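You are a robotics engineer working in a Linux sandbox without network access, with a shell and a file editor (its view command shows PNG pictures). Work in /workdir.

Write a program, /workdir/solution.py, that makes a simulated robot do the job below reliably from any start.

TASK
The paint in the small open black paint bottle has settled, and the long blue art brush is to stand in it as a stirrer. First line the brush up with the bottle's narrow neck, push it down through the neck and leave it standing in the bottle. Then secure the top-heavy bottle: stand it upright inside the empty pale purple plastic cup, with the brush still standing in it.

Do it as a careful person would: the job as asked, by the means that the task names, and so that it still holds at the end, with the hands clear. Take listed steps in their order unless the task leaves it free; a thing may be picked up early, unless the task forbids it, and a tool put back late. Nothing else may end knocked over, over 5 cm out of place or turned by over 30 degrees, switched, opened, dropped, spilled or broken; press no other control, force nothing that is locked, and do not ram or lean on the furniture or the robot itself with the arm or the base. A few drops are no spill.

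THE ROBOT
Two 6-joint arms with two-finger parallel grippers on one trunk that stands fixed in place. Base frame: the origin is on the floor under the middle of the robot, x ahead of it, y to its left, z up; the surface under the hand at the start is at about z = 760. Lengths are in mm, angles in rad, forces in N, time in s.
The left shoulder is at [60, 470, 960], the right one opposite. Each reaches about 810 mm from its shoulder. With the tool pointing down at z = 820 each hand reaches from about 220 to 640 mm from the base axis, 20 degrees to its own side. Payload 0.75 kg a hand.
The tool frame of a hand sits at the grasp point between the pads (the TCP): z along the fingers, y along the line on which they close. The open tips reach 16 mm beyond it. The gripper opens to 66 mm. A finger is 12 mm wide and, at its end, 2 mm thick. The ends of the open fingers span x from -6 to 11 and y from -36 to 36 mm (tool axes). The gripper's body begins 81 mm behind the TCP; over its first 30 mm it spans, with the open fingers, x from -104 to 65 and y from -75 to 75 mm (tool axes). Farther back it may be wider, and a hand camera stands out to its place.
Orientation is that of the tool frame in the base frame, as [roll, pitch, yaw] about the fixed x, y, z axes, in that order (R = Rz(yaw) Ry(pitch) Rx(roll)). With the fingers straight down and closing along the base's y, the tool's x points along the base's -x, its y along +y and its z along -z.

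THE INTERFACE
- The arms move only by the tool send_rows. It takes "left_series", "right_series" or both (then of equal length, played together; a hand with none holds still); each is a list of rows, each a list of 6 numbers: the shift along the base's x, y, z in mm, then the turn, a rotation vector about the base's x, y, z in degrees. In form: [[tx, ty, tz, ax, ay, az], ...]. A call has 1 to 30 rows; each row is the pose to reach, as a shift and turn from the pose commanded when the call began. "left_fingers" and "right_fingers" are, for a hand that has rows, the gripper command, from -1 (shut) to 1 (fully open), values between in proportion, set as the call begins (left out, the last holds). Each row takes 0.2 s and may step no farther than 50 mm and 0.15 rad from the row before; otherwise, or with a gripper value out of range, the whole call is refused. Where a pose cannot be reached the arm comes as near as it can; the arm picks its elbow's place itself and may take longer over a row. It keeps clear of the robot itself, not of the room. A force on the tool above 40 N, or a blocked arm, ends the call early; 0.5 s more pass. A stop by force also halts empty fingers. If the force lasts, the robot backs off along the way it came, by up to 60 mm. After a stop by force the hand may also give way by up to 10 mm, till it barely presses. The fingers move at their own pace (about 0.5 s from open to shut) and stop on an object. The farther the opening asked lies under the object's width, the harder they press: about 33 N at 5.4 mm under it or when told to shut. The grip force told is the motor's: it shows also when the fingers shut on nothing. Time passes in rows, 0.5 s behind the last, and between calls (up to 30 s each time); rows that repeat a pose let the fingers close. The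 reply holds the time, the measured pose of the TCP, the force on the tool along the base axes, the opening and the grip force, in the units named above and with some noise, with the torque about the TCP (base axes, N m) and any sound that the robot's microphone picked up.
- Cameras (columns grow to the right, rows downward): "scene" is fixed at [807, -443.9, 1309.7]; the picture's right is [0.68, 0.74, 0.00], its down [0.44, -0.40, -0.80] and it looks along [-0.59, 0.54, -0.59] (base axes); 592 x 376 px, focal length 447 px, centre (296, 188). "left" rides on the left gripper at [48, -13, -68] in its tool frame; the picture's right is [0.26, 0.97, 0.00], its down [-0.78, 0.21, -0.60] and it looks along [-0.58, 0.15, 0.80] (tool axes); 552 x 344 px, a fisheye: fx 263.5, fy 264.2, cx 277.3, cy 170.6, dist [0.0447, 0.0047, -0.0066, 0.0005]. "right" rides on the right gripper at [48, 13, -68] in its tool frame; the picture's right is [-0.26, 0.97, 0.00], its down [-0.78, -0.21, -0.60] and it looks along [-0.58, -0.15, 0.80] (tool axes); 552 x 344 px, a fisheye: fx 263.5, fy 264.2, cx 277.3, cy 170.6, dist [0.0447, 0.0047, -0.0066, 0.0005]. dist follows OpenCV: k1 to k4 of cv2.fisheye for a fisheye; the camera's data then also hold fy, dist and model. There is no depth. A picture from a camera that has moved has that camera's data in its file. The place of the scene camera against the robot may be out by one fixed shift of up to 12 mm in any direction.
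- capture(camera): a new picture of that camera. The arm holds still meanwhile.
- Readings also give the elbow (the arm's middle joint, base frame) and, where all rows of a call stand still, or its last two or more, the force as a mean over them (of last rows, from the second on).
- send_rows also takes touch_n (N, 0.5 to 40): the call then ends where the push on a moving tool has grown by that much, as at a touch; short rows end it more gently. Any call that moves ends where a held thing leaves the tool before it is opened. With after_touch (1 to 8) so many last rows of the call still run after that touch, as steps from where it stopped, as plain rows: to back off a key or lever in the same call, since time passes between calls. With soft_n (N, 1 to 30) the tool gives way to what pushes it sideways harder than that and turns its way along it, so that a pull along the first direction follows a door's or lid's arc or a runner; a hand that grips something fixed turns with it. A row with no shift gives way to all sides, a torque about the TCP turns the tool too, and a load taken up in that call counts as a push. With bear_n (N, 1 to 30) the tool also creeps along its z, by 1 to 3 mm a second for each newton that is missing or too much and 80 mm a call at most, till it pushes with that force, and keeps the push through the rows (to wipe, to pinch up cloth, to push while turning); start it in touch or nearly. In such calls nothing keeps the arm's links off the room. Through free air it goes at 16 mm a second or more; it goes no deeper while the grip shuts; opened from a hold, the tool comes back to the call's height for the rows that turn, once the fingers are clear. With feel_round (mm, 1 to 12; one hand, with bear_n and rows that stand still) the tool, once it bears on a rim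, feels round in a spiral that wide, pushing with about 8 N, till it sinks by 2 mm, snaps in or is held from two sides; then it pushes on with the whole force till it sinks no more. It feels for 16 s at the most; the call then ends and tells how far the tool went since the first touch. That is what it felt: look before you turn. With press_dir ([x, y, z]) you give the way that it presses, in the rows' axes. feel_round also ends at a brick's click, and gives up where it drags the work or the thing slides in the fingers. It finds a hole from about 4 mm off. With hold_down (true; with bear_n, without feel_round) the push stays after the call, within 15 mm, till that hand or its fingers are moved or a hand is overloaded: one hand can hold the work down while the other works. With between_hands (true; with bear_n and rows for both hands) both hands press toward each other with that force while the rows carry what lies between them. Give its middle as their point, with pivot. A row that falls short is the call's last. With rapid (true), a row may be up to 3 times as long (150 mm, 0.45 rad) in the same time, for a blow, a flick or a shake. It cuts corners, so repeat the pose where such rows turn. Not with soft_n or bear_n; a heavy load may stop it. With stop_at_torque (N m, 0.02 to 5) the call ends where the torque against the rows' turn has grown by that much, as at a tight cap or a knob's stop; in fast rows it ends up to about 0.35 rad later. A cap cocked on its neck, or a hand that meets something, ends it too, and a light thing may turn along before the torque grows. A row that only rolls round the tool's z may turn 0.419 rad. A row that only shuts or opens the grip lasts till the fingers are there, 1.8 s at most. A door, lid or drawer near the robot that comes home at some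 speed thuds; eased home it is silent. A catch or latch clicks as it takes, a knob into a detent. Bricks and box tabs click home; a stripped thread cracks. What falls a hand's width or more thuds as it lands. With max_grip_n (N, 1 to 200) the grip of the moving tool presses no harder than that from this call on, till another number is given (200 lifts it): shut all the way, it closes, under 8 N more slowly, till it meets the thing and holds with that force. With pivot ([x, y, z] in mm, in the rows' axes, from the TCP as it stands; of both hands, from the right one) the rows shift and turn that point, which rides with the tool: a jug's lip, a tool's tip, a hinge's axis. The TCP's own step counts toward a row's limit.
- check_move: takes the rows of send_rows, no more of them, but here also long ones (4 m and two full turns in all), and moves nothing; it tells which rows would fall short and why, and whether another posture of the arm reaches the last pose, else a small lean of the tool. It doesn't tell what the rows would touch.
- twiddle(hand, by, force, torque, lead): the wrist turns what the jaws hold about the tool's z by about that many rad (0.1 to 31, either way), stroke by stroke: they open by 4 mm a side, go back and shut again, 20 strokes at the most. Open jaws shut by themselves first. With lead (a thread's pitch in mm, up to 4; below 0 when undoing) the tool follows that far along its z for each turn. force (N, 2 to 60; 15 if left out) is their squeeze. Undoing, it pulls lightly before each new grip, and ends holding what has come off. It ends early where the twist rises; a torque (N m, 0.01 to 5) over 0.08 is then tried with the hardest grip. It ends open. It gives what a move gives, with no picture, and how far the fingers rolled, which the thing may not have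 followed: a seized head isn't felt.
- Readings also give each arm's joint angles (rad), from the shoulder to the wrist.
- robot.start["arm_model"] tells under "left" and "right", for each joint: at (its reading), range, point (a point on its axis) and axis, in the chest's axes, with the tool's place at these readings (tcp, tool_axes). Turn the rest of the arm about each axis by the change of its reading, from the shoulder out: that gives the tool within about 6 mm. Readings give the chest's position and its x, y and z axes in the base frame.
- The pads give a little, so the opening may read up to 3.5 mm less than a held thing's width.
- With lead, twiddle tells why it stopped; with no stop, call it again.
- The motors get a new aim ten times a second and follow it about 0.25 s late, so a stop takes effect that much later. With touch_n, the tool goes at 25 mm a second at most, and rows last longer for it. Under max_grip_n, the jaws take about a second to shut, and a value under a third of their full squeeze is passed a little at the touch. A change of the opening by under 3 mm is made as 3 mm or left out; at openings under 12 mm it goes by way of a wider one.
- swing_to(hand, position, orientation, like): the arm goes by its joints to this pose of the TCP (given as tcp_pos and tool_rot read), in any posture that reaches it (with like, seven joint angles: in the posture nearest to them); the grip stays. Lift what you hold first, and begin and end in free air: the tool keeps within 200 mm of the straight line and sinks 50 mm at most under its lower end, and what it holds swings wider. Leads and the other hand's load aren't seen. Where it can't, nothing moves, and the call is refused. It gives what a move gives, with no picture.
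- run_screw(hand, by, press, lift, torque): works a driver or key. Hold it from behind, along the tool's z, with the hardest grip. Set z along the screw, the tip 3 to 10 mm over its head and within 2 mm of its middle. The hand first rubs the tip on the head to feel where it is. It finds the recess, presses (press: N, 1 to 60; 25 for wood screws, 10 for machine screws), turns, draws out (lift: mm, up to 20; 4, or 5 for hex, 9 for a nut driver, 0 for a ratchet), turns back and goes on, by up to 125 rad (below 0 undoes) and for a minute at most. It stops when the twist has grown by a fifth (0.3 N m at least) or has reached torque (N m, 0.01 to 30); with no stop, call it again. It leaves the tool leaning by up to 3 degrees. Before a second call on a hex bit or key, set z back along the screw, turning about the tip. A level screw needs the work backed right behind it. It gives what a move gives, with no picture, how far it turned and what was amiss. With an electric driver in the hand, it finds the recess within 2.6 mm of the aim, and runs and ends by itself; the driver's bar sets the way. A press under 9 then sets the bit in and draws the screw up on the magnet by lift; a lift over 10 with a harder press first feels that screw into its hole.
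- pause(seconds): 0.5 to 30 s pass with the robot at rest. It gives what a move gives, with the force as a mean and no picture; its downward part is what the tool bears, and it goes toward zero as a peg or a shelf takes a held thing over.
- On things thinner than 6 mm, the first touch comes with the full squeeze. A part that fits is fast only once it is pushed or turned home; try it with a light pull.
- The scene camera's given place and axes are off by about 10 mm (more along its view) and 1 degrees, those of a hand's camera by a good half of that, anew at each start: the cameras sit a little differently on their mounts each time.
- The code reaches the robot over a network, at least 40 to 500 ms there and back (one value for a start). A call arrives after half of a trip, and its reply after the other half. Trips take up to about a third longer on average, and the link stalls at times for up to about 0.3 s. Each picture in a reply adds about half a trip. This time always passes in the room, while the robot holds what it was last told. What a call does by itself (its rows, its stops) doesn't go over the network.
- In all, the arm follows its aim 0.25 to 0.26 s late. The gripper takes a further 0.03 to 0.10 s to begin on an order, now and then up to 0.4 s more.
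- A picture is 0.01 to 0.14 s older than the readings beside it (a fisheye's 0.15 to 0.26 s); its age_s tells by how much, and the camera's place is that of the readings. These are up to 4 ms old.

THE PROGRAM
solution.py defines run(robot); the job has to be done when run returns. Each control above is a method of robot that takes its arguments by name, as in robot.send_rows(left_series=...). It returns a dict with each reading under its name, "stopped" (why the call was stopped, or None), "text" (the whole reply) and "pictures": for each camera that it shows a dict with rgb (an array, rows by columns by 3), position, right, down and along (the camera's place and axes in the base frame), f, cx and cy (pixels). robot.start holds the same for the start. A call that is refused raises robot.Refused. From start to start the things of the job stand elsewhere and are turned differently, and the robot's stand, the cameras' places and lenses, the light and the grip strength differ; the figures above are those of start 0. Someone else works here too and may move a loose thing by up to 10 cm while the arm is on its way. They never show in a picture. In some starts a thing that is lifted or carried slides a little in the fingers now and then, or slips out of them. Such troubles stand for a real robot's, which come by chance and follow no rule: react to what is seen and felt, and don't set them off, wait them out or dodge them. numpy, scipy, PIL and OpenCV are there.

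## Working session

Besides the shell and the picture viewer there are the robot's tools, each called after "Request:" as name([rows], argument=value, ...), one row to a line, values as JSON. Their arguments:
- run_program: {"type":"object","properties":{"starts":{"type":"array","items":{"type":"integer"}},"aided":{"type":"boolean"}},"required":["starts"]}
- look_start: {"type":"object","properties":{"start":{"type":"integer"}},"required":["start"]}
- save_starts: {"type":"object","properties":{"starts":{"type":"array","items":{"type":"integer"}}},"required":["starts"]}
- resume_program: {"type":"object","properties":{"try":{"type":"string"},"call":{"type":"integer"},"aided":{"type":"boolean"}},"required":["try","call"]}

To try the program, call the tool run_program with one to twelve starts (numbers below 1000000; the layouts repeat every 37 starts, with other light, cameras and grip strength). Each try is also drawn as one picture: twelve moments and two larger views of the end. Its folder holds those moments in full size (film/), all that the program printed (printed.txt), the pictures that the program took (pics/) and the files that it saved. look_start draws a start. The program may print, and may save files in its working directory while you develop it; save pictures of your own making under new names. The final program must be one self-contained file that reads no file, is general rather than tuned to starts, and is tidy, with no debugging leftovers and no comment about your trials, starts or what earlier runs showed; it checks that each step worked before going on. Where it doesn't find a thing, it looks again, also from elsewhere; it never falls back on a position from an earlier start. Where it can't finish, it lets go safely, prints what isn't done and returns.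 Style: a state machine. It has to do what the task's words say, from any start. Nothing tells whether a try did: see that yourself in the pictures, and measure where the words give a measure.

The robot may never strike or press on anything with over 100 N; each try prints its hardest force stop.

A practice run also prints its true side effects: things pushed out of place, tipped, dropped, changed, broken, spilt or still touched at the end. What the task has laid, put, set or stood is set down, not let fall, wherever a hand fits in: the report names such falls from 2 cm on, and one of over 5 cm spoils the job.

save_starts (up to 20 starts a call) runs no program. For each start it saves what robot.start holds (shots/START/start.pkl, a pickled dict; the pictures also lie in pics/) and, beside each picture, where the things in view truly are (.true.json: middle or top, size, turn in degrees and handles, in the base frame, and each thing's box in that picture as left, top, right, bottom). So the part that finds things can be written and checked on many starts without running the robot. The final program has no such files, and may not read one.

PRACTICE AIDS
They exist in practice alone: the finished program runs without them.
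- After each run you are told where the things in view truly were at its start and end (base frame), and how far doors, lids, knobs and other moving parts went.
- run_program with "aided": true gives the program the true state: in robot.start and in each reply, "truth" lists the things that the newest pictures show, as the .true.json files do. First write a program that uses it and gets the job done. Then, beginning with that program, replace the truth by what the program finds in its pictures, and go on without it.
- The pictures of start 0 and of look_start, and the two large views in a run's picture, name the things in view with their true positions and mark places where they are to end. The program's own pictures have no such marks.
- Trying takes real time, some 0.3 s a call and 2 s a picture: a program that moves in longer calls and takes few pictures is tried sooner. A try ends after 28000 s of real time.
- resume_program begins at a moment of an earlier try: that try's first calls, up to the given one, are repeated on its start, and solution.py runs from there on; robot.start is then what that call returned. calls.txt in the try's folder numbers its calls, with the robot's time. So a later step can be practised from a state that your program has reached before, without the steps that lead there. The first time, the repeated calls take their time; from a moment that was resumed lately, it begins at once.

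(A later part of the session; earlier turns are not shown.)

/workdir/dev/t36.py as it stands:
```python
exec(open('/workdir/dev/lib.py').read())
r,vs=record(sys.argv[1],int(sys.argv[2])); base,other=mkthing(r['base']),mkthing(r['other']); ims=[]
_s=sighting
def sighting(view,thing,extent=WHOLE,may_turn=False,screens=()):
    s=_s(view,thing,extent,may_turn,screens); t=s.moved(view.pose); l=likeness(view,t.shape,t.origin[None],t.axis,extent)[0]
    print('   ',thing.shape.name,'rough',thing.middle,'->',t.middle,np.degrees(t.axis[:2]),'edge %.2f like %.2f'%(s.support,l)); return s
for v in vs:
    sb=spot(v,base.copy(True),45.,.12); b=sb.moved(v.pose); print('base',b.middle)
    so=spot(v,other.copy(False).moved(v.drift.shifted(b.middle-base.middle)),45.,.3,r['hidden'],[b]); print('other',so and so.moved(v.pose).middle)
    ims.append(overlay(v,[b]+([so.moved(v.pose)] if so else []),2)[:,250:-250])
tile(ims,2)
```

```bash
cd /workdir && python dev/t36.py 035_start22 10; cat src/c_shapes.py src/c_x_search.py
```

```text
    cup rough [344.35 -10.79 796.5 ] -> [334.84 -13.74 801.46] [0.27 0.14] edge 0.97 like 1.00
    cup rough [339.29  -7.56 796.5 ] -> [334.84 -13.75 801.46] [0.26 0.13] edge 0.97 like 1.00
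    cup rough [331.7  -25.02 814.46] -> [334.83 -13.74 801.46] [0.26 0.13] edge 0.97 like 1.00
    cup rough [347.47   5.24 773.76] -> [334.84 -13.77 801.47] [0.25 0.16] edge 0.97 like 1.00
    cup rough [334.04 -15.79 826.43] -> [327.49 -26.57 831.07] [-1.27 -2.44] edge 0.35 like 1.00
    cup rough [334.43 -15.18 784.53] -> [338.03  -8.33 789.95] [-0.47 -2.73] edge 0.49 like 1.00
    cup rough [322.75 -27.89 804.88] -> [334.83 -13.76 801.46] [0.26 0.14] edge 0.97 like 1.00
    cup rough [354.08   4.44 820.45] -> [363.17  16.13 800.16] [-0.86 -0.4 ] edge 0.19 like 0.49
    cup rough [344.16   0.06 808.47] -> [331.71 -19.21 812.05] [ 0.04 -1.41] edge 0.41 like 1.00
base [334.84 -13.75 801.46]
    bottle rough [334.27 -12.42 912.66] -> [329.85 -17.94 911.85] [ 0.69 -7.9 ] edge 0.36 like 0.48
    bottle rough [329.09  -9.38 912.67] -> [325.16 -17.58 909.69] [ -9.75 -11.17] edge 0.75 like 0.73
    bottle rough [339.18   7.82 908.72] -> [325.24 -17.44 909.69] [ -9.73 -11.19] edge 0.77 like 0.73
    bottle rough [316.72 -24.57 919.56] -> [324.63 -18.35 912.92] [-6.77 -5.63] edge 0.62 like 0.80
    bottle rough [337.68   5.33 894.01] -> [326.55 -17.13 890.01] [-17.99 -27.46] edge 0.48 like 0.46
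    bottle rough [329.59 -14.4  892.06] -> [327.4  -15.54 893.49] [-13.61 -20.02] edge 0.41 like 0.50
    bottle rough [320.7  -29.61 907.78] -> [325.18 -17.55 909.69] [ -9.69 -11.14] edge 0.75 like 0.73
    bottle rough [316.62 -30.59 893.07] -> [321.22 -28.49 892.5 ] [-4.02 19.77] edge 0.47 like 0.55
    bottle rough [336.19   2.83 879.29] -> [328.47 -14.4  884.17] [-18.03 -28.02] edge 0.52 like 0.48
other [325.24 -17.44 909.69]
    cup rough [344.35 -10.79 796.5 ] -> [348.22 -10.04 806.06] [-2.08 -1.06] edge 0.78 like 0.99
    cup rough [345.62  -7.23 798.44] -> [348.26 -10.03 806.06] [-2.18 -1.08] edge 0.79 like 0.99
    cup rough [352.47 -17.79 822.64] -> [348.24 -10.06 806.08] [-2.08 -1.06] edge 0.79 like 0.99
    cup rough [337.52   5.25 776.17] -> [348.21  -9.95 805.97] [-2.18 -1.05] edge 0.79 like 0.99
    cup rough [346.23  -8.18 832.32] -> [352.01 -16.55 821.34] [-2.97  0.48] edge 0.47 like 0.98
    cup rough [339.42  13.34 815.86] -> [341.74   8.66 805.26] [-2.67 -0.75] edge 0.29 like 0.57
    cup rough [324.34   9.02 819.73] -> [315.03  21.42 784.67] [-3.48 -0.37] edge 0.25 like 0.67
    cup rough [339.38   2.38 808.12] -> [350.44 -13.77 814.2 ] [-2.94  0.04] edge 0.59 like 0.98
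    cup rough [313.71  14.39 793.59] -> [312.83  24.25 782.04] [-3.71  0.36] edge 0.21 like 0.65
base [348.26 -10.03 806.06]
    bottle rough [347.82  -8.78 917.57] -> [355.64 -25.04 925.43] [  8.03 -16.46] edge 0.23 like 0.26
    bottle rough [336.27   4.24 909.32] -> [333.16   3.37 905.57] [-2.5   7.57] edge 0.37 like 0.39
    bottle rough [347.82  -8.78 917.57] -> [346.18  -7.21 914.07] [9.37 1.82] edge 0.29 like 0.41
    bottle rough [360.52 -18.03 931.25] -> [359.19 -23.22 932.74] [10.96  7.62] edge 0.34 like 0.30
    bottle rough [352.42 -27.64 923.05] -> [345.42 -13.21 920.35] [3.25 2.61] edge 0.34 like 0.37
    bottle rough [350.12  -1.25 928.44] -> [351.88  -8.24 930.67] [ 9.16 11.41] edge 0.25 like 0.28
    bottle rough [340.29 -13.12 874.12] -> [339.13  -8.3  879.05] [ 1.66 -9.8 ] edge 0.37 like 0.23
    bottle rough [353.24 -28.33 876.96] -> [336.31  -4.69 857.33] [ 6.77 -6.12] edge 0.34 like 0.62
    bottle rough [363.38 -39.16 890.62] -> [376.28 -53.02 904.26] [-9.95  8.43] edge 0.20 like 0.17
other None
# ---------------------------------------------------------------- round things and their outlines

class Shape:
    """A solid of revolution, given as (height, radius) pairs, and how it looks.

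    `bands` are its zones, as (low, high, colour map, weight).
    """

    def __init__(self, name, profile, bands):
        self.name, self.bands = name, bands
        self.heights, self.radii = np.array(profile, float).T
        self.low, self.high, self.widest = self.heights[0], self.heights[-1], self.radii.max()

    def radius(self, height):
        return np.interp(height, self.heights, self.radii, left=-9.0, right=-9.0)

    def kinds(self, heights):
        """The name of the colour map that fits each height."""
        low, high, kinds, _ = map(np.array, zip(*self.bands))
        return kinds[np.argmin(np.maximum(low - heights[:, None], heights[:, None] - high), 1)]


BOTTLE = Shape('bottle', [(0, 15.5), (2, 17.2), (69, 17.2), (73, 16.3), (76, 14.3), (79, 11.3), (82, 8.5), (96, 8.5)],
               [(64, 94, 'black', 1.0), (14, 58, 'labelled', 1.0), (2, 10, 'black', 0.5)])
CUP = Shape('cup', [(0, 22.3), (2, 23.5), (70, 29.4), (71, 30.6), (73, 30.6)],
            [(38, 71, 'lilac', 1.0), (8, 34, 'lilac', 1.0)])
BRUSH = Shape('brush', [(58, 3.1), (74, 4.0), (88, 4.55), (108, 4.15), (175, 2.85), (225, 1.45)],
              [(64, 135, 'blue', 1.0), (140, 215, 'blue', 1.0)])
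CUP_FLOOR = 4.0
BRUSH_LYING = 4.7


class Thing:
    """A shape at a place.  The origin is the middle of the foot, or the tip of the bristles."""

    def __init__(self, shape, origin, axis, standing=True):
        self.shape, self.standing = shape, standing
        self.origin, self.axis = np.array(origin, float), unit(axis)
        self.support = self.score = self.taper = 0.0

    def at(self, height):
        return self.origin + np.multiply.outer(height, self.axis)

    @property
    def middle(self):
        return self.at((self.shape.low + self.shape.high) / 2)

    def moved(self, pose, standing=None):
        return Thing(self.shape, pose.apply(self.origin), pose.axes @ self.axis,
                     self.standing if standing is None else standing)

    def copy(self, standing=None):
        return self.moved(Pose(), standing)

    def reversed(self):
        return Thing(self.shape, 2 * self.middle - self.origin, -self.axis, self.standing)

    def on_table(self):
        if self.shape is BRUSH:
            return Thing(BRUSH, flat(self.origin) + (TABLE + BRUSH_LYING) * UP, flat(self.axis))
        return Thing(self.shape, flat(self.origin) + TABLE * UP, UP)

    def depth(self, points):
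        """How far the points lie inside the thing (below 0: outside)."""
        height = (points - self.origin) @ self.axis
        return self.shape.radius(height) - norm(points - self.at(height))

    def hides(self, points, eye):
        """Whether the thing stands between each point and the eye."""
        rays = points - eye
        reach = (self.shape.high - self.shape.low) / 2 + self.shape.widest
        ranges = norm(self.middle - eye) + np.arange(-reach, reach, 3.0)
        inside = self.depth(eye + unit(rays)[:, None] * ranges[:, None]) > -1.0
        return (inside & (ranges < norm(rays)[:, None])).any(1)

    def outline(self, eye, gap):
        """Points about `gap` apart on the outline as seen from the eye, and their outward normals."""
        heights = np.r_[self.shape.low, self.shape.heights, self.shape.high]
        radii = np.r_[0.0, self.shape.radii, 0.0]
        rise = (eye - self.origin) @ self.axis
        toward = eye - self.at(rise)
        distance = max(norm(toward), 1e-3)
        toward = unit(toward)
        aside = np.cross(self.axis, toward)
        faces = unit(np.column_stack([np.diff(heights), -np.diff(radii)]))
        cosine = (radii[:-1] + faces[:, 1] * (heights[:-1] - rise) / np.maximum(faces[:, 0], 1e-9)) / distance
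        limb = np.arccos(np.clip(cosine, -1.0, 1.0))
        marks = []
        for k, face in enumerate(faces):
            step_h, step_r = heights[k + 1] - heights[k], radii[k + 1] - radii[k]
            if abs(cosine[k]) < 1.0:
                count = int(round(np.hypot(step_h, step_r) / gap))
                marks += [(heights[k] + step_h * t, radii[k] + step_r * t, limb[k], *face)
                          for t in (np.arange(count) + 0.5) / max(count, 1)]
            if k + 1 < len(faces):
                count = int(round(abs(limb[k + 1] - limb[k]) * radii[k + 1] / gap))
                for t in (np.arange(count) + 0.5) / max(count, 1):
                    angle = limb[k] + (limb[k + 1] - limb[k]) * t
                    normal = unit([rise - heights[k + 1], radii[k + 1] - distance * np.cos(angle)])
                    marks.append((heights[k + 1], radii[k + 1], angle,
                                  *normal * np.sign(normal @ (face + faces[k + 1]))))
        if not marks:
            return np.zeros((0, 3)), np.zeros((0, 3))
        height, radius, angle, outward, upward = np.vstack([marks, np.array(marks) * [1, 1, -1, 1, 1]]).T
        spokes = np.cos(angle)[:, None] * toward + np.sin(angle)[:, None] * aside
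        points = self.at(height) + radius[:, None] * spokes
        normals = outward[:, None] * spokes + (upward * (np.abs(upward) > 0.1))[:, None] * self.axis
        ray = unit(points - eye)[:, None] * np.arange(-100.0, 101.0, 2.5)[:, None]
        outer = self.depth((points + 0.3 * normals)[:, None] + ray).max(1) < 0.0
        return points[outer], normals[outer]


# ---------------------------------------------------------------- finding things in pictures

WHOLE = (-np.inf, np.inf)


def likeness(view, shape, origins, axes, extent=WHOLE):
    """How much the picture looks like the shape at each of many places, from 0 to 1.

    Only heights of the shape within `extent` are looked at.
    """
    axes = np.broadcast_to(axes, origins.shape)
    sight = origins + axes * (shape.low + shape.high) / 2 - view.pose.place
    aside = unit(np.cross(axes, sight))[:, None]
    front = np.cross(axes[:, None], aside)
    margin = (3.0 + 2.5 * norm(sight) / view.focal[0])[:, None, None]
    score = np.ones(len(origins))
    for low, high, kind, weight in shape.bands:
        heights = np.linspace(max(low, extent[0]), min(high, extent[1]), 9)
        if heights[-1] - heights[0] < 0.25 * (high - low):
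            continue
        spine = origins[:, None] + heights[:, None] * axes[:, None]
        radius = shape.radius(heights)[None, :, None]
        angles = (0.0,) if shape is BRUSH else (-0.7, 0.0, 0.7)
        inner = [view.project(spine + radius * (aside * np.sin(angle) + front * np.cos(angle))) for angle in angles]
        seen, fits = (view.sample(image, np.hstack(inner)) for image in (view.valid, view.maps[kind]))
        band = np.sum(fits * seen, 1) / np.maximum(seen.sum(1), 0.6 * seen.shape[1])
        for side, rim in ((-1.0, inner[0]), (1.0, inner[-1])):
            beside = view.project(spine + aside * (radius + margin) * side)
            contrast = smooth_step(norm(view.sample(view.colour, beside) - view.sample(view.colour, rim)), 20.0, 60.0)
            seen, alike = view.sample(view.valid, beside), view.sample(view.maps[kind], beside) * (1.0 - 0.7 * contrast)
            band *= 1.0 - 0.75 * np.mean(alike * seen + 0.4 * (1.0 - seen), 1)
        score *= 1.0 - weight * (1.0 - band)
    return np.sqrt(score)


def best_places(shape, origins, axes, scores, count, apart, standing):
    """The best few of the places scored, each that far apart from the better ones."""
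    axes = np.broadcast_to(axes, origins.shape)
    middles = origins + axes * (shape.low + shape.high) / 2
    found, scores = [], scores.copy()
    while len(found) < count and scores.max() > 0.15:
        k = np.argmax(scores)
        found.append(Thing(shape, origins[k], axes[k], standing))
        scores[norm(middles - middles[k]) < apart] = 0.0
    return found


def search_table(view, shape):
    """Likely places of a shape that rests on the table within the arms' reach."""
    step = 3.0 if shape is BRUSH else 5.0
    x, y = np.meshgrid(np.arange(200.0, 700.0, step), np.arange(-450.0, 450.0, step))
    places = np.column_stack([x.ravel(), y.ravel(), np.full(x.size, TABLE)])
    if shape is BRUSH:
        places += BRUSH_LYING * UP
        hint = view.sample(view.maps['blue'] * view.valid, view.project(places))
        places = places[np.argsort(-hint)[:min(600, np.sum(hint > 0.35))]]
        axes = np.tile(heading(np.radians(np.arange(0.0, 180.0, 2.0))), (len(places), 1))
        origins = np.repeat(places, 90, 0) - axes * (shape.low + shape.high) / 2
    else:
        low, high, kind, _ = shape.bands[0]
        hint = view.sample(view.maps[kind] * view.valid, view.project(places + UP * (low + high) / 2))
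        origins, axes = places[hint > 0.3], UP
    if not len(origins):
        return []
    scores = likeness(view, shape, origins, axes)
    return best_places(shape, origins, axes, scores, 4, 0.45 * (shape.high - shape.low), True)


def search_near(view, guess, spread, tilt, extent=WHOLE):
    """The likeliest places within `spread` mm and `tilt` rad of a guess."""
    middle = guess.middle
    sight = unit(middle - view.pose.place)
    aside = unit(np.cross(guess.axis, sight))
    slender = guess.shape is BRUSH
    steps = np.arange(-spread, spread + 0.1, 1.5 if slender else 3.0)
    depths = [0.0] if slender else norm(middle - view.pose.place) * np.array([-0.1, 0.0, 0.1])
    shifts = np.array(list(itertools.product(steps, [0.0] if slender else steps, depths)))
    shifts = shifts @ [aside, np.cross(sight, aside), sight]
    tilts = np.linspace(-tilt, tilt, 2 * round(tilt / (0.02 if slender else 0.11)) + 1)
    axes = np.tile([turn(sight * angle) @ guess.axis for angle in tilts], (len(shifts), 1))
    shifts = np.repeat(shifts, len(tilts), 0)
    origins = middle + shifts - axes * norm(middle - guess.origin)
    scores = likeness(view, guess.shape, origins, axes, extent) / (1.0 + 0.5 * (norm(shifts) / spread) ** 2)
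    return best_places(guess.shape, origins, axes, scores, 4 if slender else 8, 13.0, guess.standing)


def handle_along(view, brush, heights):
    """At heights on a brush's line: whether the picture shows the handle (1), something else (-1) or
    nothing to tell by (0); and how wide the handle is there."""
    spine = brush.at(heights)
    sight = spine - view.pose.place
    half = 6.0 + 2.5 * norm(sight) / view.focal[0]
    aside = unit(np.cross(brush.axis, sight)) * half[:, None]
    pixels = view.project(spine[:, None] + aside[:, None] * np.linspace(-1.0, 1.0, 17)[:, None])
    tinted = view.sample(view.maps['tinted'], pixels)
    shown, ground = tinted[:, 7:10].max(1), tinted[:, [0, -1]].min(1)
    dark = view.sample(view.maps['dark'], pixels[:, 8])
    trust = view.sample(view.valid, pixels[:, 8]) * (1.0 - dark * (1.0 - shown)) * (1.0 - ground)
    return trust * (2.0 * shown - 1.0), view.sample(view.maps['blue'], pixels).mean(1) * half


def slide_along(view, brush, reach, extent=WHOLE):
    """Shift the brush along its line to where the picture shows the handle.

    Gives how clearly the handle is thicker at the bristles' end (below 0: at the other end).
    """
    shifts = np.arange(-reach, reach + 0.1, 0.5)
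    heights = np.arange(BRUSH.low - reach, BRUSH.high + reach + 0.1, 0.5)
    shown, width = handle_along(view, brush, heights)
    shown[(heights < extent[0]) | (heights > extent[1])] = 0.0
    length = len(heights) - len(shifts) + 1
    best = np.argmax(np.convolve(shown, np.ones(length), 'valid') - 0.4 * np.abs(shifts))
    brush.origin = brush.at(shifts[best])
    handle = slice(best, best + length)
    weight = np.maximum(shown[handle], 1e-6)
    along = heights[handle] - np.average(heights[handle], weights=weight)
    return -np.mean(weight * along * width[handle]) / 25.0


def sighting(view, thing, extent=WHOLE, may_turn=False, screens=()):
    """Fit a thing that was roughly found to one picture.  Gives it in the camera's frame, with its `score`."""
    pose, given = view.pose, view.given
    view.given, thing, taper = pose, thing.copy(), 0.0
    if thing.shape is BRUSH:
        taper = slide_along(view, thing, 90.0 if may_turn else 45.0, extent)
        if may_turn and taper < 0.0:
            thing, taper = thing.reversed(), -taper
    fit([view], [thing], screens=screens)
    seen = thing.moved(view.pose.inverse())
    seen.support, seen.taper = thing.support, taper
    seen.score = thing.support * likeness(view, thing.shape, thing.origin[None], thing.axis, extent)[0]
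    view.pose, view.given = pose, given
    return seen


# ---------------------------------------------------------------- fitting things and cameras to pictures

def robust_solution(rows, targets, weights, prior_rows, prior_targets, scale):
    """Least squares that pays less and less heed to rows that miss by more than `scale`."""
    solution = np.zeros(rows.shape[1])
    for spread in (3.0, 2.0, 1.0, 1.0):
        heed = weights / (1.0 + ((rows @ solution - targets) / (scale * spread)) ** 2)
        normal = rows.T @ (rows * heed[:, None]) + prior_rows.T @ prior_rows
        solution = np.linalg.solve(normal + 1e-6 * np.eye(len(normal)),
                                   rows.T @ (heed * targets) + prior_rows.T @ prior_targets)
    return solution


def end_marks(view, brush):
    """Marks that draw each end of the handle to where the picture clearly shows it."""
    steps, marks = np.arange(-45.0, 45.1, 0.5), []
    for end, way in ((BRUSH.low, -1.0), (BRUSH.high, 1.0)):
        shown = handle_along(view, brush, end + way * steps)[0]
        k = np.clip(np.argmax(np.cumsum(shown) - 0.2 * np.abs(steps)), 20, len(steps) - 21)
        clear = min(shown[k - 20:k - 2].mean(), -shown[k + 3:k + 15].mean())
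        point = brush.at(end)
        sight = brush.at(end + way * steps[k]) - view.pose.place
        normal = way * unit(np.cross(sight, np.cross(brush.axis, sight)))
        gain = 0.3 * view.focal[0] / norm(sight)
        marks.append((point, normal, way * steps[k] * (brush.axis @ normal) * gain, 40.0 * smooth_step(clear, 0.4, 0.8), gain))
    return [np.array(column) for column in zip(*marks)]


def outline_marks(view, thing, screens, reach):
    """Points of a thing's outline, their normals, and the offset, weight and scale of the edges near them."""
    eye = view.pose.place
    points, normals = thing.outline(eye, max(1.5, 3.0 * norm(thing.middle - eye) / view.focal[0]))
    shown = view.sees(points)
    for other in screens:
        if other.shape is not thing.shape:
            shown &= ~other.hides(points, eye)
    points, normals = points[shown], normals[shown]
    kinds = thing.shape.kinds((points - thing.origin) @ thing.axis)
    edges = view.edges(points, normals, kinds, reach) if len(points) else (np.zeros(0),) * 3
    marks = points, normals, *edges
    if thing.shape is BRUSH:
        marks = [np.concatenate(pair) for pair in zip(marks, end_marks(view, thing))]
    return marks, max(len(points), 0.6 * len(shown), 10)


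def sighting_marks(view, thing, seen):
    """Marks that draw both ends of a thing onto the lines of sight on which they were seen."""
    ends = np.array([thing.shape.low, thing.shape.high] * 2, float)
    points, aims = thing.at(ends), view.pose.apply(seen.at(ends))
    sight = aims - view.pose.place
    normals = unit(np.cross(view.pose.axes @ seen.axis, sight))
    normals[2:] = np.cross(unit(sight[2:]), normals[2:])
    gain = view.focal[0] / norm(sight)
    return points, normals, np.sum((aims - points) * normals, 1) * gain, np.array([2.0, 2.0, 0.5, 0.5]), gain


def fit(views, things, sightings=None, screens=()):
    """Move the things and the cameras until the outlines match the pictures.

    `sightings` maps (view number, thing number) to the thing as found in that picture alone;
    without it every thing must already lie within a few pixels of its place in every picture.
    Each thing's `support` becomes the least share of its outline that lies on a clear edge.
    """
    first = [thing.copy() for thing in things]
    pairs = list(sightings or itertools.product(range(len(views)), range(len(things))))
    size = 6 * (len(views) + len(things)) + len(pairs)
    bloom, counts = np.zeros(len(pairs)), np.ones(len(pairs))
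    for reach in (0, 0, 0, 4, 3, 2, 2) if sightings else (6, 4, 3, 2, 2):
        rows, targets, weights, owners = [], [], [], []
        for number, (v, t) in enumerate(pairs):
            view = views[v]
            thing = things[t] if things[t].standing else things[t].moved(view.drift)
            if reach:
                marks, counts[number] = outline_marks(view, thing, [*things, *screens], reach)
            else:
                marks = sighting_marks(view, thing, sightings[v, t])
            points, normals, offset, weight, gain = marks
            block = np.zeros((len(points), size))
            column = 6 * (len(views) + t)
            block[:, 6 * v:6 * v + 6] = -np.hstack([normals, np.cross(points - view.pose.place, normals)])
            block[:, column:column + 6] = np.hstack([normals, np.cross(points - thing.middle, normals)])
            block *= gain[:, None]
            block[:, size - len(pairs) + number] = reach > 0
            rows.append(block)
            targets.append(offset - bloom[number])
            weights.append(weight)
            owners.append(np.full(len(points), number))
        rows, targets, weights, owners = np.vstack(rows), *map(np.concatenate, (targets, weights, owners))
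        step = robust_solution(rows, targets, weights, *fit_priors(views, things, first, bloom),
                               max(0.7, reach / 4.0) if reach else 10.0)
        for v, view in enumerate(views):
            view.pose = view.pose.turned(step[6 * v + 3:6 * v + 6], view.pose.place).shifted(step[6 * v:6 * v + 3])
        for t, thing in enumerate(things):
            change = step[6 * (len(views) + t):][:6]
            moved = thing.moved(Pose().turned(change[3:], thing.middle).shifted(change[:3]))
            thing.origin, thing.axis = moved.origin, moved.axis
        bloom += step[size - len(pairs):]
    agrees = (np.abs(rows @ step - targets) < 1.2) & (weights > 0.25)
    for t, thing in enumerate(things):
        thing.support = min((np.sum(agrees[owners == number]) / counts[number]
                             for number, pair in enumerate(pairs) if pair[1] == t), default=0.0)


def fit_priors(views, things, first, bloom):
    """Rows that hold the cameras near their readings and the things near where they began."""
    size = 6 * (len(views) + len(things)) + len(bloom)
    rows, targets = np.zeros((size, size)), np.zeros(size)
    eye = np.eye(3)
    for v, view in enumerate(views):
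        shift, twist = slice(6 * v, 6 * v + 3), slice(6 * v + 3, 6 * v + 6)
        error = view.pose @ view.given.inverse()
        pivot = error.apply(view.pivot)
        rows[shift, shift] = eye / view.slack[0]
        rows[shift, twist] = np.cross(pivot - view.pose.place, eye) / view.slack[0]
        targets[shift] = (view.pivot - pivot) / view.slack[0]
        rows[twist, twist] = eye / view.slack[1]
        targets[twist] = -turn_vector(error.axes) / view.slack[1]
    for t, (thing, start) in enumerate(zip(things, first), len(views)):
        shift, twist = slice(6 * t, 6 * t + 3), slice(6 * t + 3, 6 * t + 6)
        place_slack, axis_slack = np.full(3, 60.0), np.full(3, 0.2)
        if thing.standing:
            start, place_slack[2] = start.on_table(), 0.1
            axis_slack = np.array([0.3, 0.3, 0.002]) if thing.shape is BRUSH else np.full(3, 0.001)
        rows[shift, shift] = eye / place_slack
        targets[shift] = (start.middle - thing.middle) / place_slack
        rows[twist, twist] = np.cross(thing.axis, eye) / axis_slack[:, None] + 5.0 * np.outer(thing.axis, thing.axis)
        targets[twist] = (start.axis - thing.axis) / axis_slack
    index = np.arange(size - len(bloom), size)
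    rows[index, index], targets[index] = 1.0 / 0.2, -bloom / 0.2
    return rows, targets
```

View /workdir/dev/g.png

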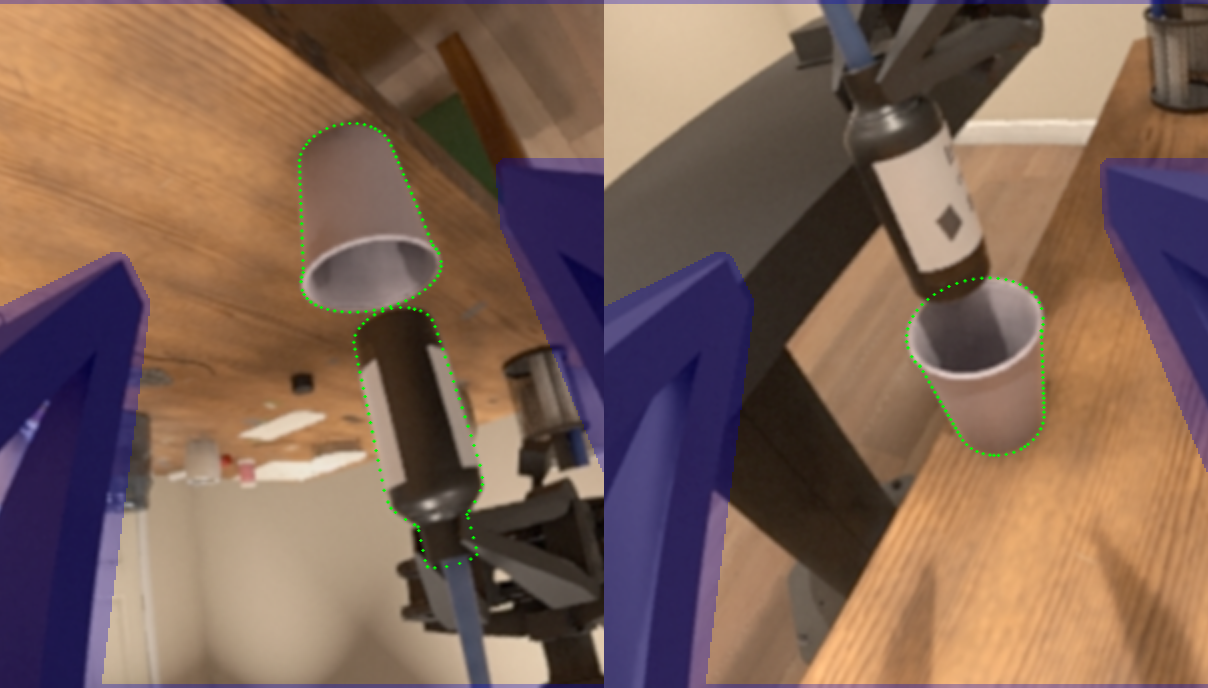

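```bash
cd /workdir && cat src/b_view.py src/d_fingers.py src/e_kinematics.py src/f_room.py
```

```text
# ---------------------------------------------------------------- pictures

WOOD = np.array([165.0, 102.0, 57.0], np.float32)


class View:
    """A picture, balanced on the colour of the table, with its camera.

    `pose` is the best estimate of the camera and `given` is what the readings say.
    `slack` tells how far the latter may be out, in mm and rad about the point `pivot`.
    `drift` takes a held thing from where it is now to where it was when the picture was taken.
    """

    def __init__(self, picture, wood=None):
        rgb = np.asarray(picture['rgb'], np.float32)
        self.height, self.width = rgb.shape[:2]
        u, _, vt = np.linalg.svd(np.column_stack([picture['right'], picture['down'], picture['along']]))
        self.given = Pose(picture['position'], u @ vt)
        self.pose = self.given
        self.pivot = self.given.place
        self.slack = (8.0, 0.015)
        self.drift = Pose()
        self.focal = np.array([picture['f'], picture.get('fy', picture['f'])], float)
        self.centre = np.array([picture['cx'], picture['cy']], float)
        self.fisheye = np.array(picture['dist'], float) if picture.get('model') == 'fisheye' else None
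        soft = cv2.GaussianBlur(rgb, (0, 0), 0.7)
        self.wood = self._table_colour(soft, wood)
        self.colour = soft * (WOOD / self.wood)
        self.maps = self._colour_maps()
        self.tool = self.opening = self.valid = None
        self.mask()

    def mask(self, covered=None):
        """Leave out the picture's border, and the pixels marked as covered."""
        self.valid = np.zeros((self.height, self.width), np.float32)
        self.valid[2:-2, 2:-2] = 1.0
        if self.fisheye is not None:
            rows, columns = np.indices(self.valid.shape)
            self.valid[np.hypot(columns - self.centre[0], rows - self.centre[1]) > 1.09 * self.focal[0]] = 0.0
        if covered is not None:
            self.valid[covered] = 0.0

    def fill_from(self, other):
        """Fill in what is masked from another picture that was taken in the same pose."""
        gaps = other.valid > self.valid
        self.valid[gaps], self.colour[gaps] = 1.0, other.colour[gaps] * other.wood / self.wood
        self.maps = self._colour_maps()

    @staticmethod
    def _table_colour(rgb, earlier):
        red, green, blue = (rgb[::3, ::3, k] + 1.0 for k in range(3))
        wooden = ((red > 70) & (red < 250) & (red > 2.1 * blue) & (red < 4.5 * blue)
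                  & (red > 1.3 * green) & (red < 2.0 * green))
        if wooden.mean() < 0.03:
            return WOOD if earlier is None else earlier
        return np.array([np.median(c[wooden]) for c in (red, green, blue)], np.float32)

    def _colour_maps(self):
        """How well each pixel fits each kind of surface, from 0 to 1."""
        red, green, blue = (np.log((self.colour[..., k] + 4.0) / (WOOD[k] + 4.0)) for k in range(3))
        cool = blue - red
        purple = 0.55 * red + 0.45 * blue - green
        dark = 1.0 - smooth_step(self.colour[..., 0], 44.0, 81.0)
        lit = smooth_step(self.colour[..., 1], 20.0, 34.0)
        pale = smooth_step(cool, 0.22, 0.45) * lit
        dim = 1.0 - smooth_step(self.colour[..., 1], 90.0, 140.0)
        deep = np.maximum(smooth_step(cool, 1.1, 1.4), dim * smooth_step(cool + 5.0 * np.minimum(purple, 0.05), 0.95, 1.25))
        maps = {'dark': dark,
                'black': np.maximum(dark, 0.6 * pale * (1.0 - smooth_step(self.colour[..., 0], 75.0, 115.0))),
                'blue': np.maximum(deep, smooth_step(cool, 0.5, 1.2) * smooth_step(purple, 0.02, 0.07)) * lit,
                'tinted': np.maximum(deep, smooth_step(cool, 0.1, 0.4) * smooth_step(purple, 0.03, 0.09)) * lit,
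                'lilac': (smooth_step(purple, 0.03, 0.06) * smooth_step(cool, 0.05, 0.2)
                          * (1.0 - smooth_step(cool, 1.0, 1.2)) * smooth_step(self.colour[..., 1], 12.0, 24.0)),
                'labelled': np.maximum(dark, pale)}
        off_wood = np.maximum(np.abs(cool + 0.16) - 0.16, np.abs(red - green) - 0.05)
        maps['foreign'] = np.maximum(dark, smooth_step(off_wood, 0.12, 0.22))
        return {name: image.astype(np.float32) for name, image in maps.items()}

    def project(self, points):
        local = (np.asarray(points, float) - self.pose.place) @ self.pose.axes
        if self.fisheye is None:
            return local[..., :2] / np.maximum(local[..., 2:], 1e-3) * self.focal + self.centre
        off_axis = np.maximum(np.hypot(local[..., 0], local[..., 1]), 1e-9)
        angle = np.arctan2(off_axis, local[..., 2])
        square, k = np.minimum(angle, 1.6) ** 2, self.fisheye
        radius = angle * (1 + square * (k[0] + square * (k[1] + square * (k[2] + square * k[3]))))
        return local[..., :2] * (radius / off_axis)[..., None] * self.focal + self.centre

    @staticmethod
    def sample(image, pixels):
        shape = pixels.shape[:-1]
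        grid = np.clip(pixels, -9, 9999).astype(np.float32).reshape(-1, 2)
        count = len(grid)
        grid = np.vstack([grid, np.zeros((1024 - count % 1024, 2), np.float32)]).reshape(-1, 1024, 2)
        values = cv2.remap(image, grid, None, cv2.INTER_LINEAR)
        return values.reshape((-1,) + image.shape[2:])[:count].reshape(shape + image.shape[2:])

    def sees(self, points):
        return self.sample(self.valid, self.project(points)) > 0.99

    def edges(self, points, normals, kinds, reach):
        """Seek a rim near points of its expected outline.  `kinds` names each one's colour map (None: a finger).

        Gives how far outward the rim lies (pixels), how clear it is (0 to 1), and the
        pixels per mm at each point.
        """
        pixels = self.project(points)
        tangents = np.cross(normals, unit(points - self.pose.place))
        along = unit(self.project(points + 0.2 * tangents) - pixels)
        across = along[:, ::-1] * [1.0, -1.0]
        gain = np.sum((self.project(points + 0.2 * normals) - pixels) * across, 1) / 0.2
        across *= np.sign(gain)[:, None]
        steps = np.arange(-2 * reach - 6, 2 * reach + 7) / 2.0
        grid = (pixels[:, None, None] + steps[None, :, None, None] * across[:, None, None]
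                + np.array([-1.2, 0.0, 1.2])[None, None, :, None] * along[:, None, None])
        colour = self.sample(self.colour, grid).mean(2)
        count = len(steps) - 10

        def window(values, lag):
            return values[:, 5 + lag:5 + lag + count]

        change = window(colour, 2) - window(colour, -2)
        size = norm(change)
        if kinds is None:
            gate = smooth_step(change[..., 0], 0.0, 6.0) * (1.0 - smooth_step(window(colour, -4)[..., 0], 90, 140))
        else:
            inside = sum((kinds == kind)[:, None] * self.sample(self.maps[kind], grid).mean(2) for kind in set(kinds))
            common = 0.55 if kinds[0] in ('black', 'labelled') else 0.8
            gate = np.maximum(window(inside, -2), window(inside, -4)) - common * window(inside, 5)
        places = steps[5:-5]
        peak = np.zeros(size.shape, bool)
        peak[:, 1:-1] = (size[:, 1:-1] >= size[:, :-2]) & (size[:, 1:-1] > size[:, 2:])
        strength = np.sqrt(size * 30.0) * np.clip(gate, 0.0, 1.0) * peak * (size > 7.0)
        best = np.clip(np.argmax(strength * np.exp(-0.4 * (places / reach) ** 2), 1), 1, count - 2)
        rows = np.arange(len(best))
        before, at, after = (size[rows, best + k] for k in (-1, 0, 1))
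        offset = places[best] + 0.25 * np.clip((after - before) / np.maximum(2 * at - before - after, 1e-6), -1, 1)
        seen = self.sample(self.valid, pixels + offset[:, None] * across) > 0.99
        return offset, smooth_step(strength[rows, best], 4.0, 20.0) * seen, np.abs(gain)


# ---------------------------------------------------------------- the fingers in the hand's own picture

PAD_X, TIP_Z = 3.0, 16.0


def finger_outline(opening, eye):
    """Points on the rims of both fingers near their tips (tool frame), and their outward normals."""
    points, normals = [], []
    for side in (1.0, -1.0):
        outer, near, far, outer_end, far_end = (
            np.array([x, side * (opening / 2 + y), z]) for x, y, z in
            ((8.65, 0.95, 16), (8.0, 0, 16), (-1.5, 0, 16), (15.5, 17.55, -20), (-15.85, 3.83, -25)))
        for a, b, shares, outward in ((outer, outer_end, np.linspace(0.06, 1, 16), (1, side / 2, 1)),
                                      (near, far, np.linspace(0.15, 0.85, 5), (0, -side, 1)),
                                      (far, far_end, np.linspace(0.06, 1, 16), (-1, -side, 0))):
            line = a + shares[:, None] * (b - a)
            normal = unit(np.cross(b - a, line - eye))
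            points.append(line)
            normals.append(normal * np.sign(normal @ outward)[:, None])
    return np.vstack(points), np.vstack(normals)


def finger_cover(view, tool, opening):
    """The part of a hand's picture that its own fingers cover."""
    corners = np.array([(8, 0, 16), (-1.5, 0, 16), (9, 1, 16), (-29, 7, -62), (19, 25, -35), (25, 26, -44),
                        (24, 4, -44), (22, 34, -62), (-15, 30, -66), (22, 6, -66)], float)
    shares = np.linspace(0.0, 1.0, 5)[:, None]
    solid = np.vstack([a + shares * (b - a) for a, b in itertools.combinations(corners, 2)])
    covered = np.zeros(view.valid.shape, np.uint8)
    for side in (1.0, -1.0):
        pixels = view.project(tool.apply((solid + [0.0, opening / 2, 0.0]) * [1.0, side, 1.0]))
        cv2.fillConvexPoly(covered, cv2.convexHull(np.round(pixels).astype(np.int32)), 1)
    return cv2.dilate(covered, np.ones((5, 5), np.uint8)) > 0


def fit_mount(views, nominal):
    """Where a hand's camera sits in the tool frame, from pictures that show its open fingers.

    Gives that pose and the share of the fingers' outline that agrees with it.
    """
    shifts = np.array(list(itertools.product(np.arange(-16.0, 16.1, 2.0), repeat=3)))
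    score = -0.002 * norm(shifts)
    for view in views:
        view.pose = nominal
        points, normals = finger_outline(view.opening, nominal.place)
        light = np.log(view.colour[..., 0] + 10.0)
        outside, inside = (view.sample(light, view.project(points + k * normals - shifts[:, None])) for k in (1.5, -1.5))
        score = score + np.clip(outside - inside, -0.7, 0.7).mean(1) / len(views)
    mount = nominal.shifted(shifts[np.argmax(score)])
    slack = np.repeat([5.0, 0.007], 3)
    for reach in (6, 4, 3, 2, 2):
        rows, targets, weights = [], [], []
        for view in views:
            view.pose = mount
            points, normals = finger_outline(view.opening, mount.place)
            offset, clearness, gain = view.edges(points, normals, None, reach)
            rows.append(-np.hstack([normals, np.cross(points - mount.place, normals)]) * gain[:, None])
            targets.append(offset)
            weights.append(4.0 * clearness)
        rows, targets, weights = np.vstack(rows), np.concatenate(targets), np.concatenate(weights)
        drift = np.r_[mount.place - nominal.place, turn_vector(mount.axes @ nominal.axes.T)]
        step = robust_solution(rows, targets, weights, np.diag(1.0 / slack), -drift / slack, max(0.7, reach / 4.0))
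        mount = mount.turned(step[3:], mount.place).shifted(step[:3])
    return mount, np.mean((np.abs(rows @ step - targets) < 1.0) & (weights > 1.0))


# ---------------------------------------------------------------- the arms as a model

UPPER_ARM, FOREARM, HAND_LENGTH, CRANK = 305.9, 300.0, 199.7, 0.1974
LOWEST = np.array([-3.054, -1.815, 0.035, -3.054, -1.833, -3.054]) + 0.015
HIGHEST = np.array([3.054, 1.222, 3.107, 3.054, 2.199, 3.054]) - 0.015
WIDE_OPEN, NECK_OPENING, BRUSH_OPENING = 66.0, 50.0, 32.0


def shoulder(hand):
    return np.array([60.0, -470.0 * SIDE[hand], 960.0])


def about(axis, angles):
    """Turn matrices about a base axis (0 to 2) for an array of angles."""
    i, j = (axis + 1) % 3, (axis + 2) % 3
    matrices = np.zeros(np.shape(angles) + (3, 3))
    matrices[..., axis, axis] = 1.0
    matrices[..., i, i] = matrices[..., j, j] = np.cos(angles)
    matrices[..., j, i] = np.sin(angles)
    matrices[..., i, j] = -np.sin(angles)
    return matrices


def arm_frames(hand, joints):
    """The place and axes of the tool, the wrist and the elbow for an array of postures."""
    waist, lift, bend, roll, pitch, spin = np.moveaxis(np.asarray(joints, float), -1, 0)
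    base = about(2, SIDE[hand] * waist)
    elbow = shoulder(hand) + UPPER_ARM * (base @ about(1, lift + CRANK))[..., 2]
    forearm = base @ about(1, lift + bend)
    wrist = elbow + FOREARM * forearm[..., 2]
    axes = forearm @ about(2, SIDE[hand] * roll) @ about(1, pitch) @ about(2, SIDE[hand] * spin)
    return wrist + HAND_LENGTH * axes[..., 2], axes, wrist, elbow


def tool_pose(hand, joints):
    return Pose(*arm_frames(hand, joints)[:2])


def postures(hand, poses):
    """Joint angles for each pose, with the wrist bent either way: (2, poses, 6).  NaN where out of reach."""
    axes = np.array([pose.axes for pose in poses])
    reach = np.array([pose.place for pose in poses]) - HAND_LENGTH * axes[..., 2] - shoulder(hand)
    cosine = (norm(reach) ** 2 - UPPER_ARM ** 2 - FOREARM ** 2) / (2 * UPPER_ARM * FOREARM)
    bend = np.arccos(np.clip(cosine, -1.0, 1.0))
    lift = (np.arctan2(norm(reach[:, :2]), reach[:, 2])
            - np.arctan2(FOREARM * np.sin(bend), UPPER_ARM + FOREARM * np.cos(bend)))
    rest = np.swapaxes(about(2, bearing(reach)) @ about(1, lift + bend), 1, 2) @ axes
    joints = np.array([np.column_stack([
        SIDE[hand] * bearing(reach), lift - CRANK, bend + CRANK,
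        SIDE[hand] * np.arctan2(way * rest[:, 1, 2], way * rest[:, 0, 2]),
        way * np.arccos(np.clip(rest[:, 2, 2], -1.0, 1.0)),
        SIDE[hand] * np.arctan2(way * rest[:, 2, 1], -way * rest[:, 2, 0])]) for way in (1.0, -1.0)])
    joints[((joints < LOWEST) | (joints > HIGHEST)).any(-1) | (cosine > 0.97)] = np.nan
    return joints


def aimed(azimuth, pitch, camera_up=False):
    """Tool axes with the fingers pointing `pitch` below the horizon and closing sideways."""
    axes = about(2, azimuth) @ about(1, np.pi / 2 + pitch)
    return axes * [-1.0, -1.0, 1.0] if camera_up else axes


def backed_off(pose, distance):
    return pose.shifted(-distance * pose.axes[:, 2])


def between(start, end, share):
    twist = turn_vector(end.axes @ start.axes.T)
    return start.turned(twist * share, start.place).shifted((end.place - start.place) * share)


def line(start, end, step, turn_step=0.08):
    """Poses on the straight way from one pose to another, without the first."""
    twist = norm(turn_vector(end.axes @ start.axes.T))
    count = int(np.ceil(max(norm(end.place - start.place) / step, twist / turn_step, 1.0)))
    return [between(start, end, share) for share in np.arange(1, count + 1) / count]


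FINGER_BALLS = np.array([(3, 3, 9, 7), (2, 8, -10, 13), (0, 14, -35, 21), (-3, 16, -60, 24)], float)
HAND_BALLS = np.array([(0, -52, -96, 27), (0, 0, -100, 32), (0, 52, -96, 27), (-45, 0, -112, 35), (-76, 0, -108, 34),
                       (47, 0, -78, 24), (35, 0, -105, 28), (0, 0, -148, 36)], float)


def arm_balls(hand, joints, opening, load=()):
    """Balls (x, y, z, radius) that cover an arm in each posture: first its fingers, last its load."""
    place, axes, wrist, elbow = arm_frames(hand, joints)
    fingers = FINGER_BALLS + [0.0, opening / 2, 0.0, 0.0]

    def carried(balls):
        centres = place[..., None, :] + balls[:, :3] @ np.swapaxes(axes, -1, -2)
        return np.concatenate([centres, np.broadcast_to(balls[:, 3:], centres.shape[:-1] + (1,))], -1)

    def link(start, end, shares):
        centres = start[..., None, :] + np.array(shares)[:, None] * (end - start)[..., None, :]
        return np.concatenate([centres, np.full(centres.shape[:-1] + (1,), 36.0)], -1)

    return np.concatenate([carried(np.vstack([fingers, fingers * [1, -1, 1, 1], HAND_BALLS])),
                           link(wrist, elbow, (0.0, 0.17, 0.35, 0.55, 0.75, 1.0)),
                           link(elbow, shoulder(hand), (0.25, 0.5)), carried(thing_balls(load))], -2)


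def thing_balls(things):
    """Balls that cover the things given."""
    chains = {BOTTLE: [(15, 20), (40, 19), (62, 20), (87, 11)], CUP: [(22, 30), (52, 37)],
              BRUSH: [(height, 6) for height in range(5, 230, 18)]}
    return np.array([(*thing.at(height), radius) for thing in things if thing
                     for height, radius in chains[thing.shape]]).reshape(-1, 4)


def ball_gaps(balls, others):
    """How far each of the balls is from the nearest of the others."""
    if not len(others):
        return np.full(balls.shape[:-1], 999.0)
    squares = (np.sum(balls[..., :3] ** 2, -1)[..., None] - 2 * balls[..., :3] @ others[:, :3].T
               + np.sum(others[:, :3] ** 2, -1))
    return (np.sqrt(np.maximum(squares, 0.0)) - others[:, 3]).min(-1) - balls[..., 3]


# ---------------------------------------------------------------- where the arms may go

STAND_FRONT, STAND_TOP = 205.0, 838.0
CELL, FIRST_CELL, CELLS = 10.0, np.array([270.0, -560.0, TABLE + 4.0]), (53, 113, 22)
PATCH, FIRST_PATCH, PATCHES = 5.0, np.array([240.0, -800.0, TABLE]), (180, 320, 1)


def level_patches(views):
    """A map of the table that is 1 where the pictures all show the same, as they do of something flat."""
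    points = FIRST_PATCH + PATCH * np.moveaxis(np.indices(PATCHES), 0, -1)[:, :, 0]
    least, most, count, near = np.full(points.shape, -9.0), 9.0, 0, np.ones((5, 5))
    for view in views:
        seen = view.sees(points)[..., None]
        shade = np.log(view.sample(cv2.blur(view.colour, (3, 3)), view.project(points)) + 15.0)
        least = np.maximum(least, np.where(seen, cv2.erode(shade, near), -9.0))
        most = np.minimum(most, np.where(seen, cv2.dilate(shade, near), 9.0))
        count += seen[..., 0]
    return (((least - most).max(-1) < 0.35) & (count >= 3)).astype(np.float32)


class Room:
    """The clutter on the table: whatever the pictures do not show to be air over bare wood or over something flat."""

    def __init__(self, views, things):
        cells = FIRST_CELL + CELL * np.moveaxis(np.indices(CELLS), 0, -1)
        covered, clear, votes = np.zeros(CELLS, bool), np.zeros(CELLS, bool), np.zeros(CELLS)
        level = level_patches(views)
        for view in views:
            busy = cv2.dilate((cv2.blur(view.maps['foreign'], (7, 7)) > 0.4).astype(np.float32), np.ones((7, 7)))
            seen, hit = view.sees(cells), view.sample(busy, view.project(cells)) > 0.5
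            covered |= seen & hit
            clear |= seen & ~hit
            eye = view.pose.place
            behind = eye + (cells - eye) * (eye[2] - TABLE) / (eye[2] - cells[..., 2:])
            votes += seen * (2.0 * view.sample(level, (behind - FIRST_PATCH)[..., 1::-1] / PATCH) - 1.0)
        front = np.argmax(clear[..., 0].mean(1) > 0.45) + 2
        solid = np.logical_and.accumulate(covered & ~clear, 2)
        solid[:front] = False
        solid[..., 15:] = False
        solid[ball_gaps(np.insert(cells[..., 0, :], 3, 0.0, -1), thing_balls(things)) < 30.0] = False
        self.bare = CELL * distance_transform_edt(~solid[..., 0] & (np.arange(CELLS[0]) >= front)[:, None])
        heights = (solid * (votes < 1.5) * np.arange(CELLS[2])).max(2) * binary_opening(solid[..., 1], np.ones((2, 2)))
        heights = np.maximum.reduce([heights, solid[..., 1], maximum_filter(heights * (heights > 5), 3)])
        solid = (np.arange(CELLS[2]) <= heights[..., None]) & (heights > 0)[..., None]
        solid[-1, :, 0] = True
        self.distance = CELL * distance_transform_edt(~solid)

    def clutter_gaps(self, points):
        index = (points - FIRST_CELL) / CELL
        inside = np.clip(index, 0, np.array(CELLS) - 1)
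        gaps = map_coordinates(self.distance, inside.reshape(-1, 3).T, order=1).reshape(points.shape[:-1])
        return np.hypot(gaps, CELL * norm(index - inside)) - 5.0

    def bare_around(self, points):
        """How far the bare table reaches around points on it."""
        return map_coordinates(self.bare, ((points - FIRST_CELL)[:, :2] / CELL).T, order=1)

    def clearance(self, balls, obstacles, at_work=False):
        """The least gap of an arm's balls in each posture.  Fingers at work may come down to the table."""
        centres, radii = balls[..., :3], balls[..., 3]
        table = centres[..., 2] - radii - TABLE
        if at_work:
            table[..., :2 * len(FINGER_BALLS)] = np.inf
        stand = np.maximum(centres[..., 0] - STAND_FRONT, centres[..., 2] - STAND_TOP) - radii
        return np.minimum.reduce([table, stand, self.clutter_gaps(centres) - radii,
                                  ball_gaps(balls, obstacles)]).min(-1)
```

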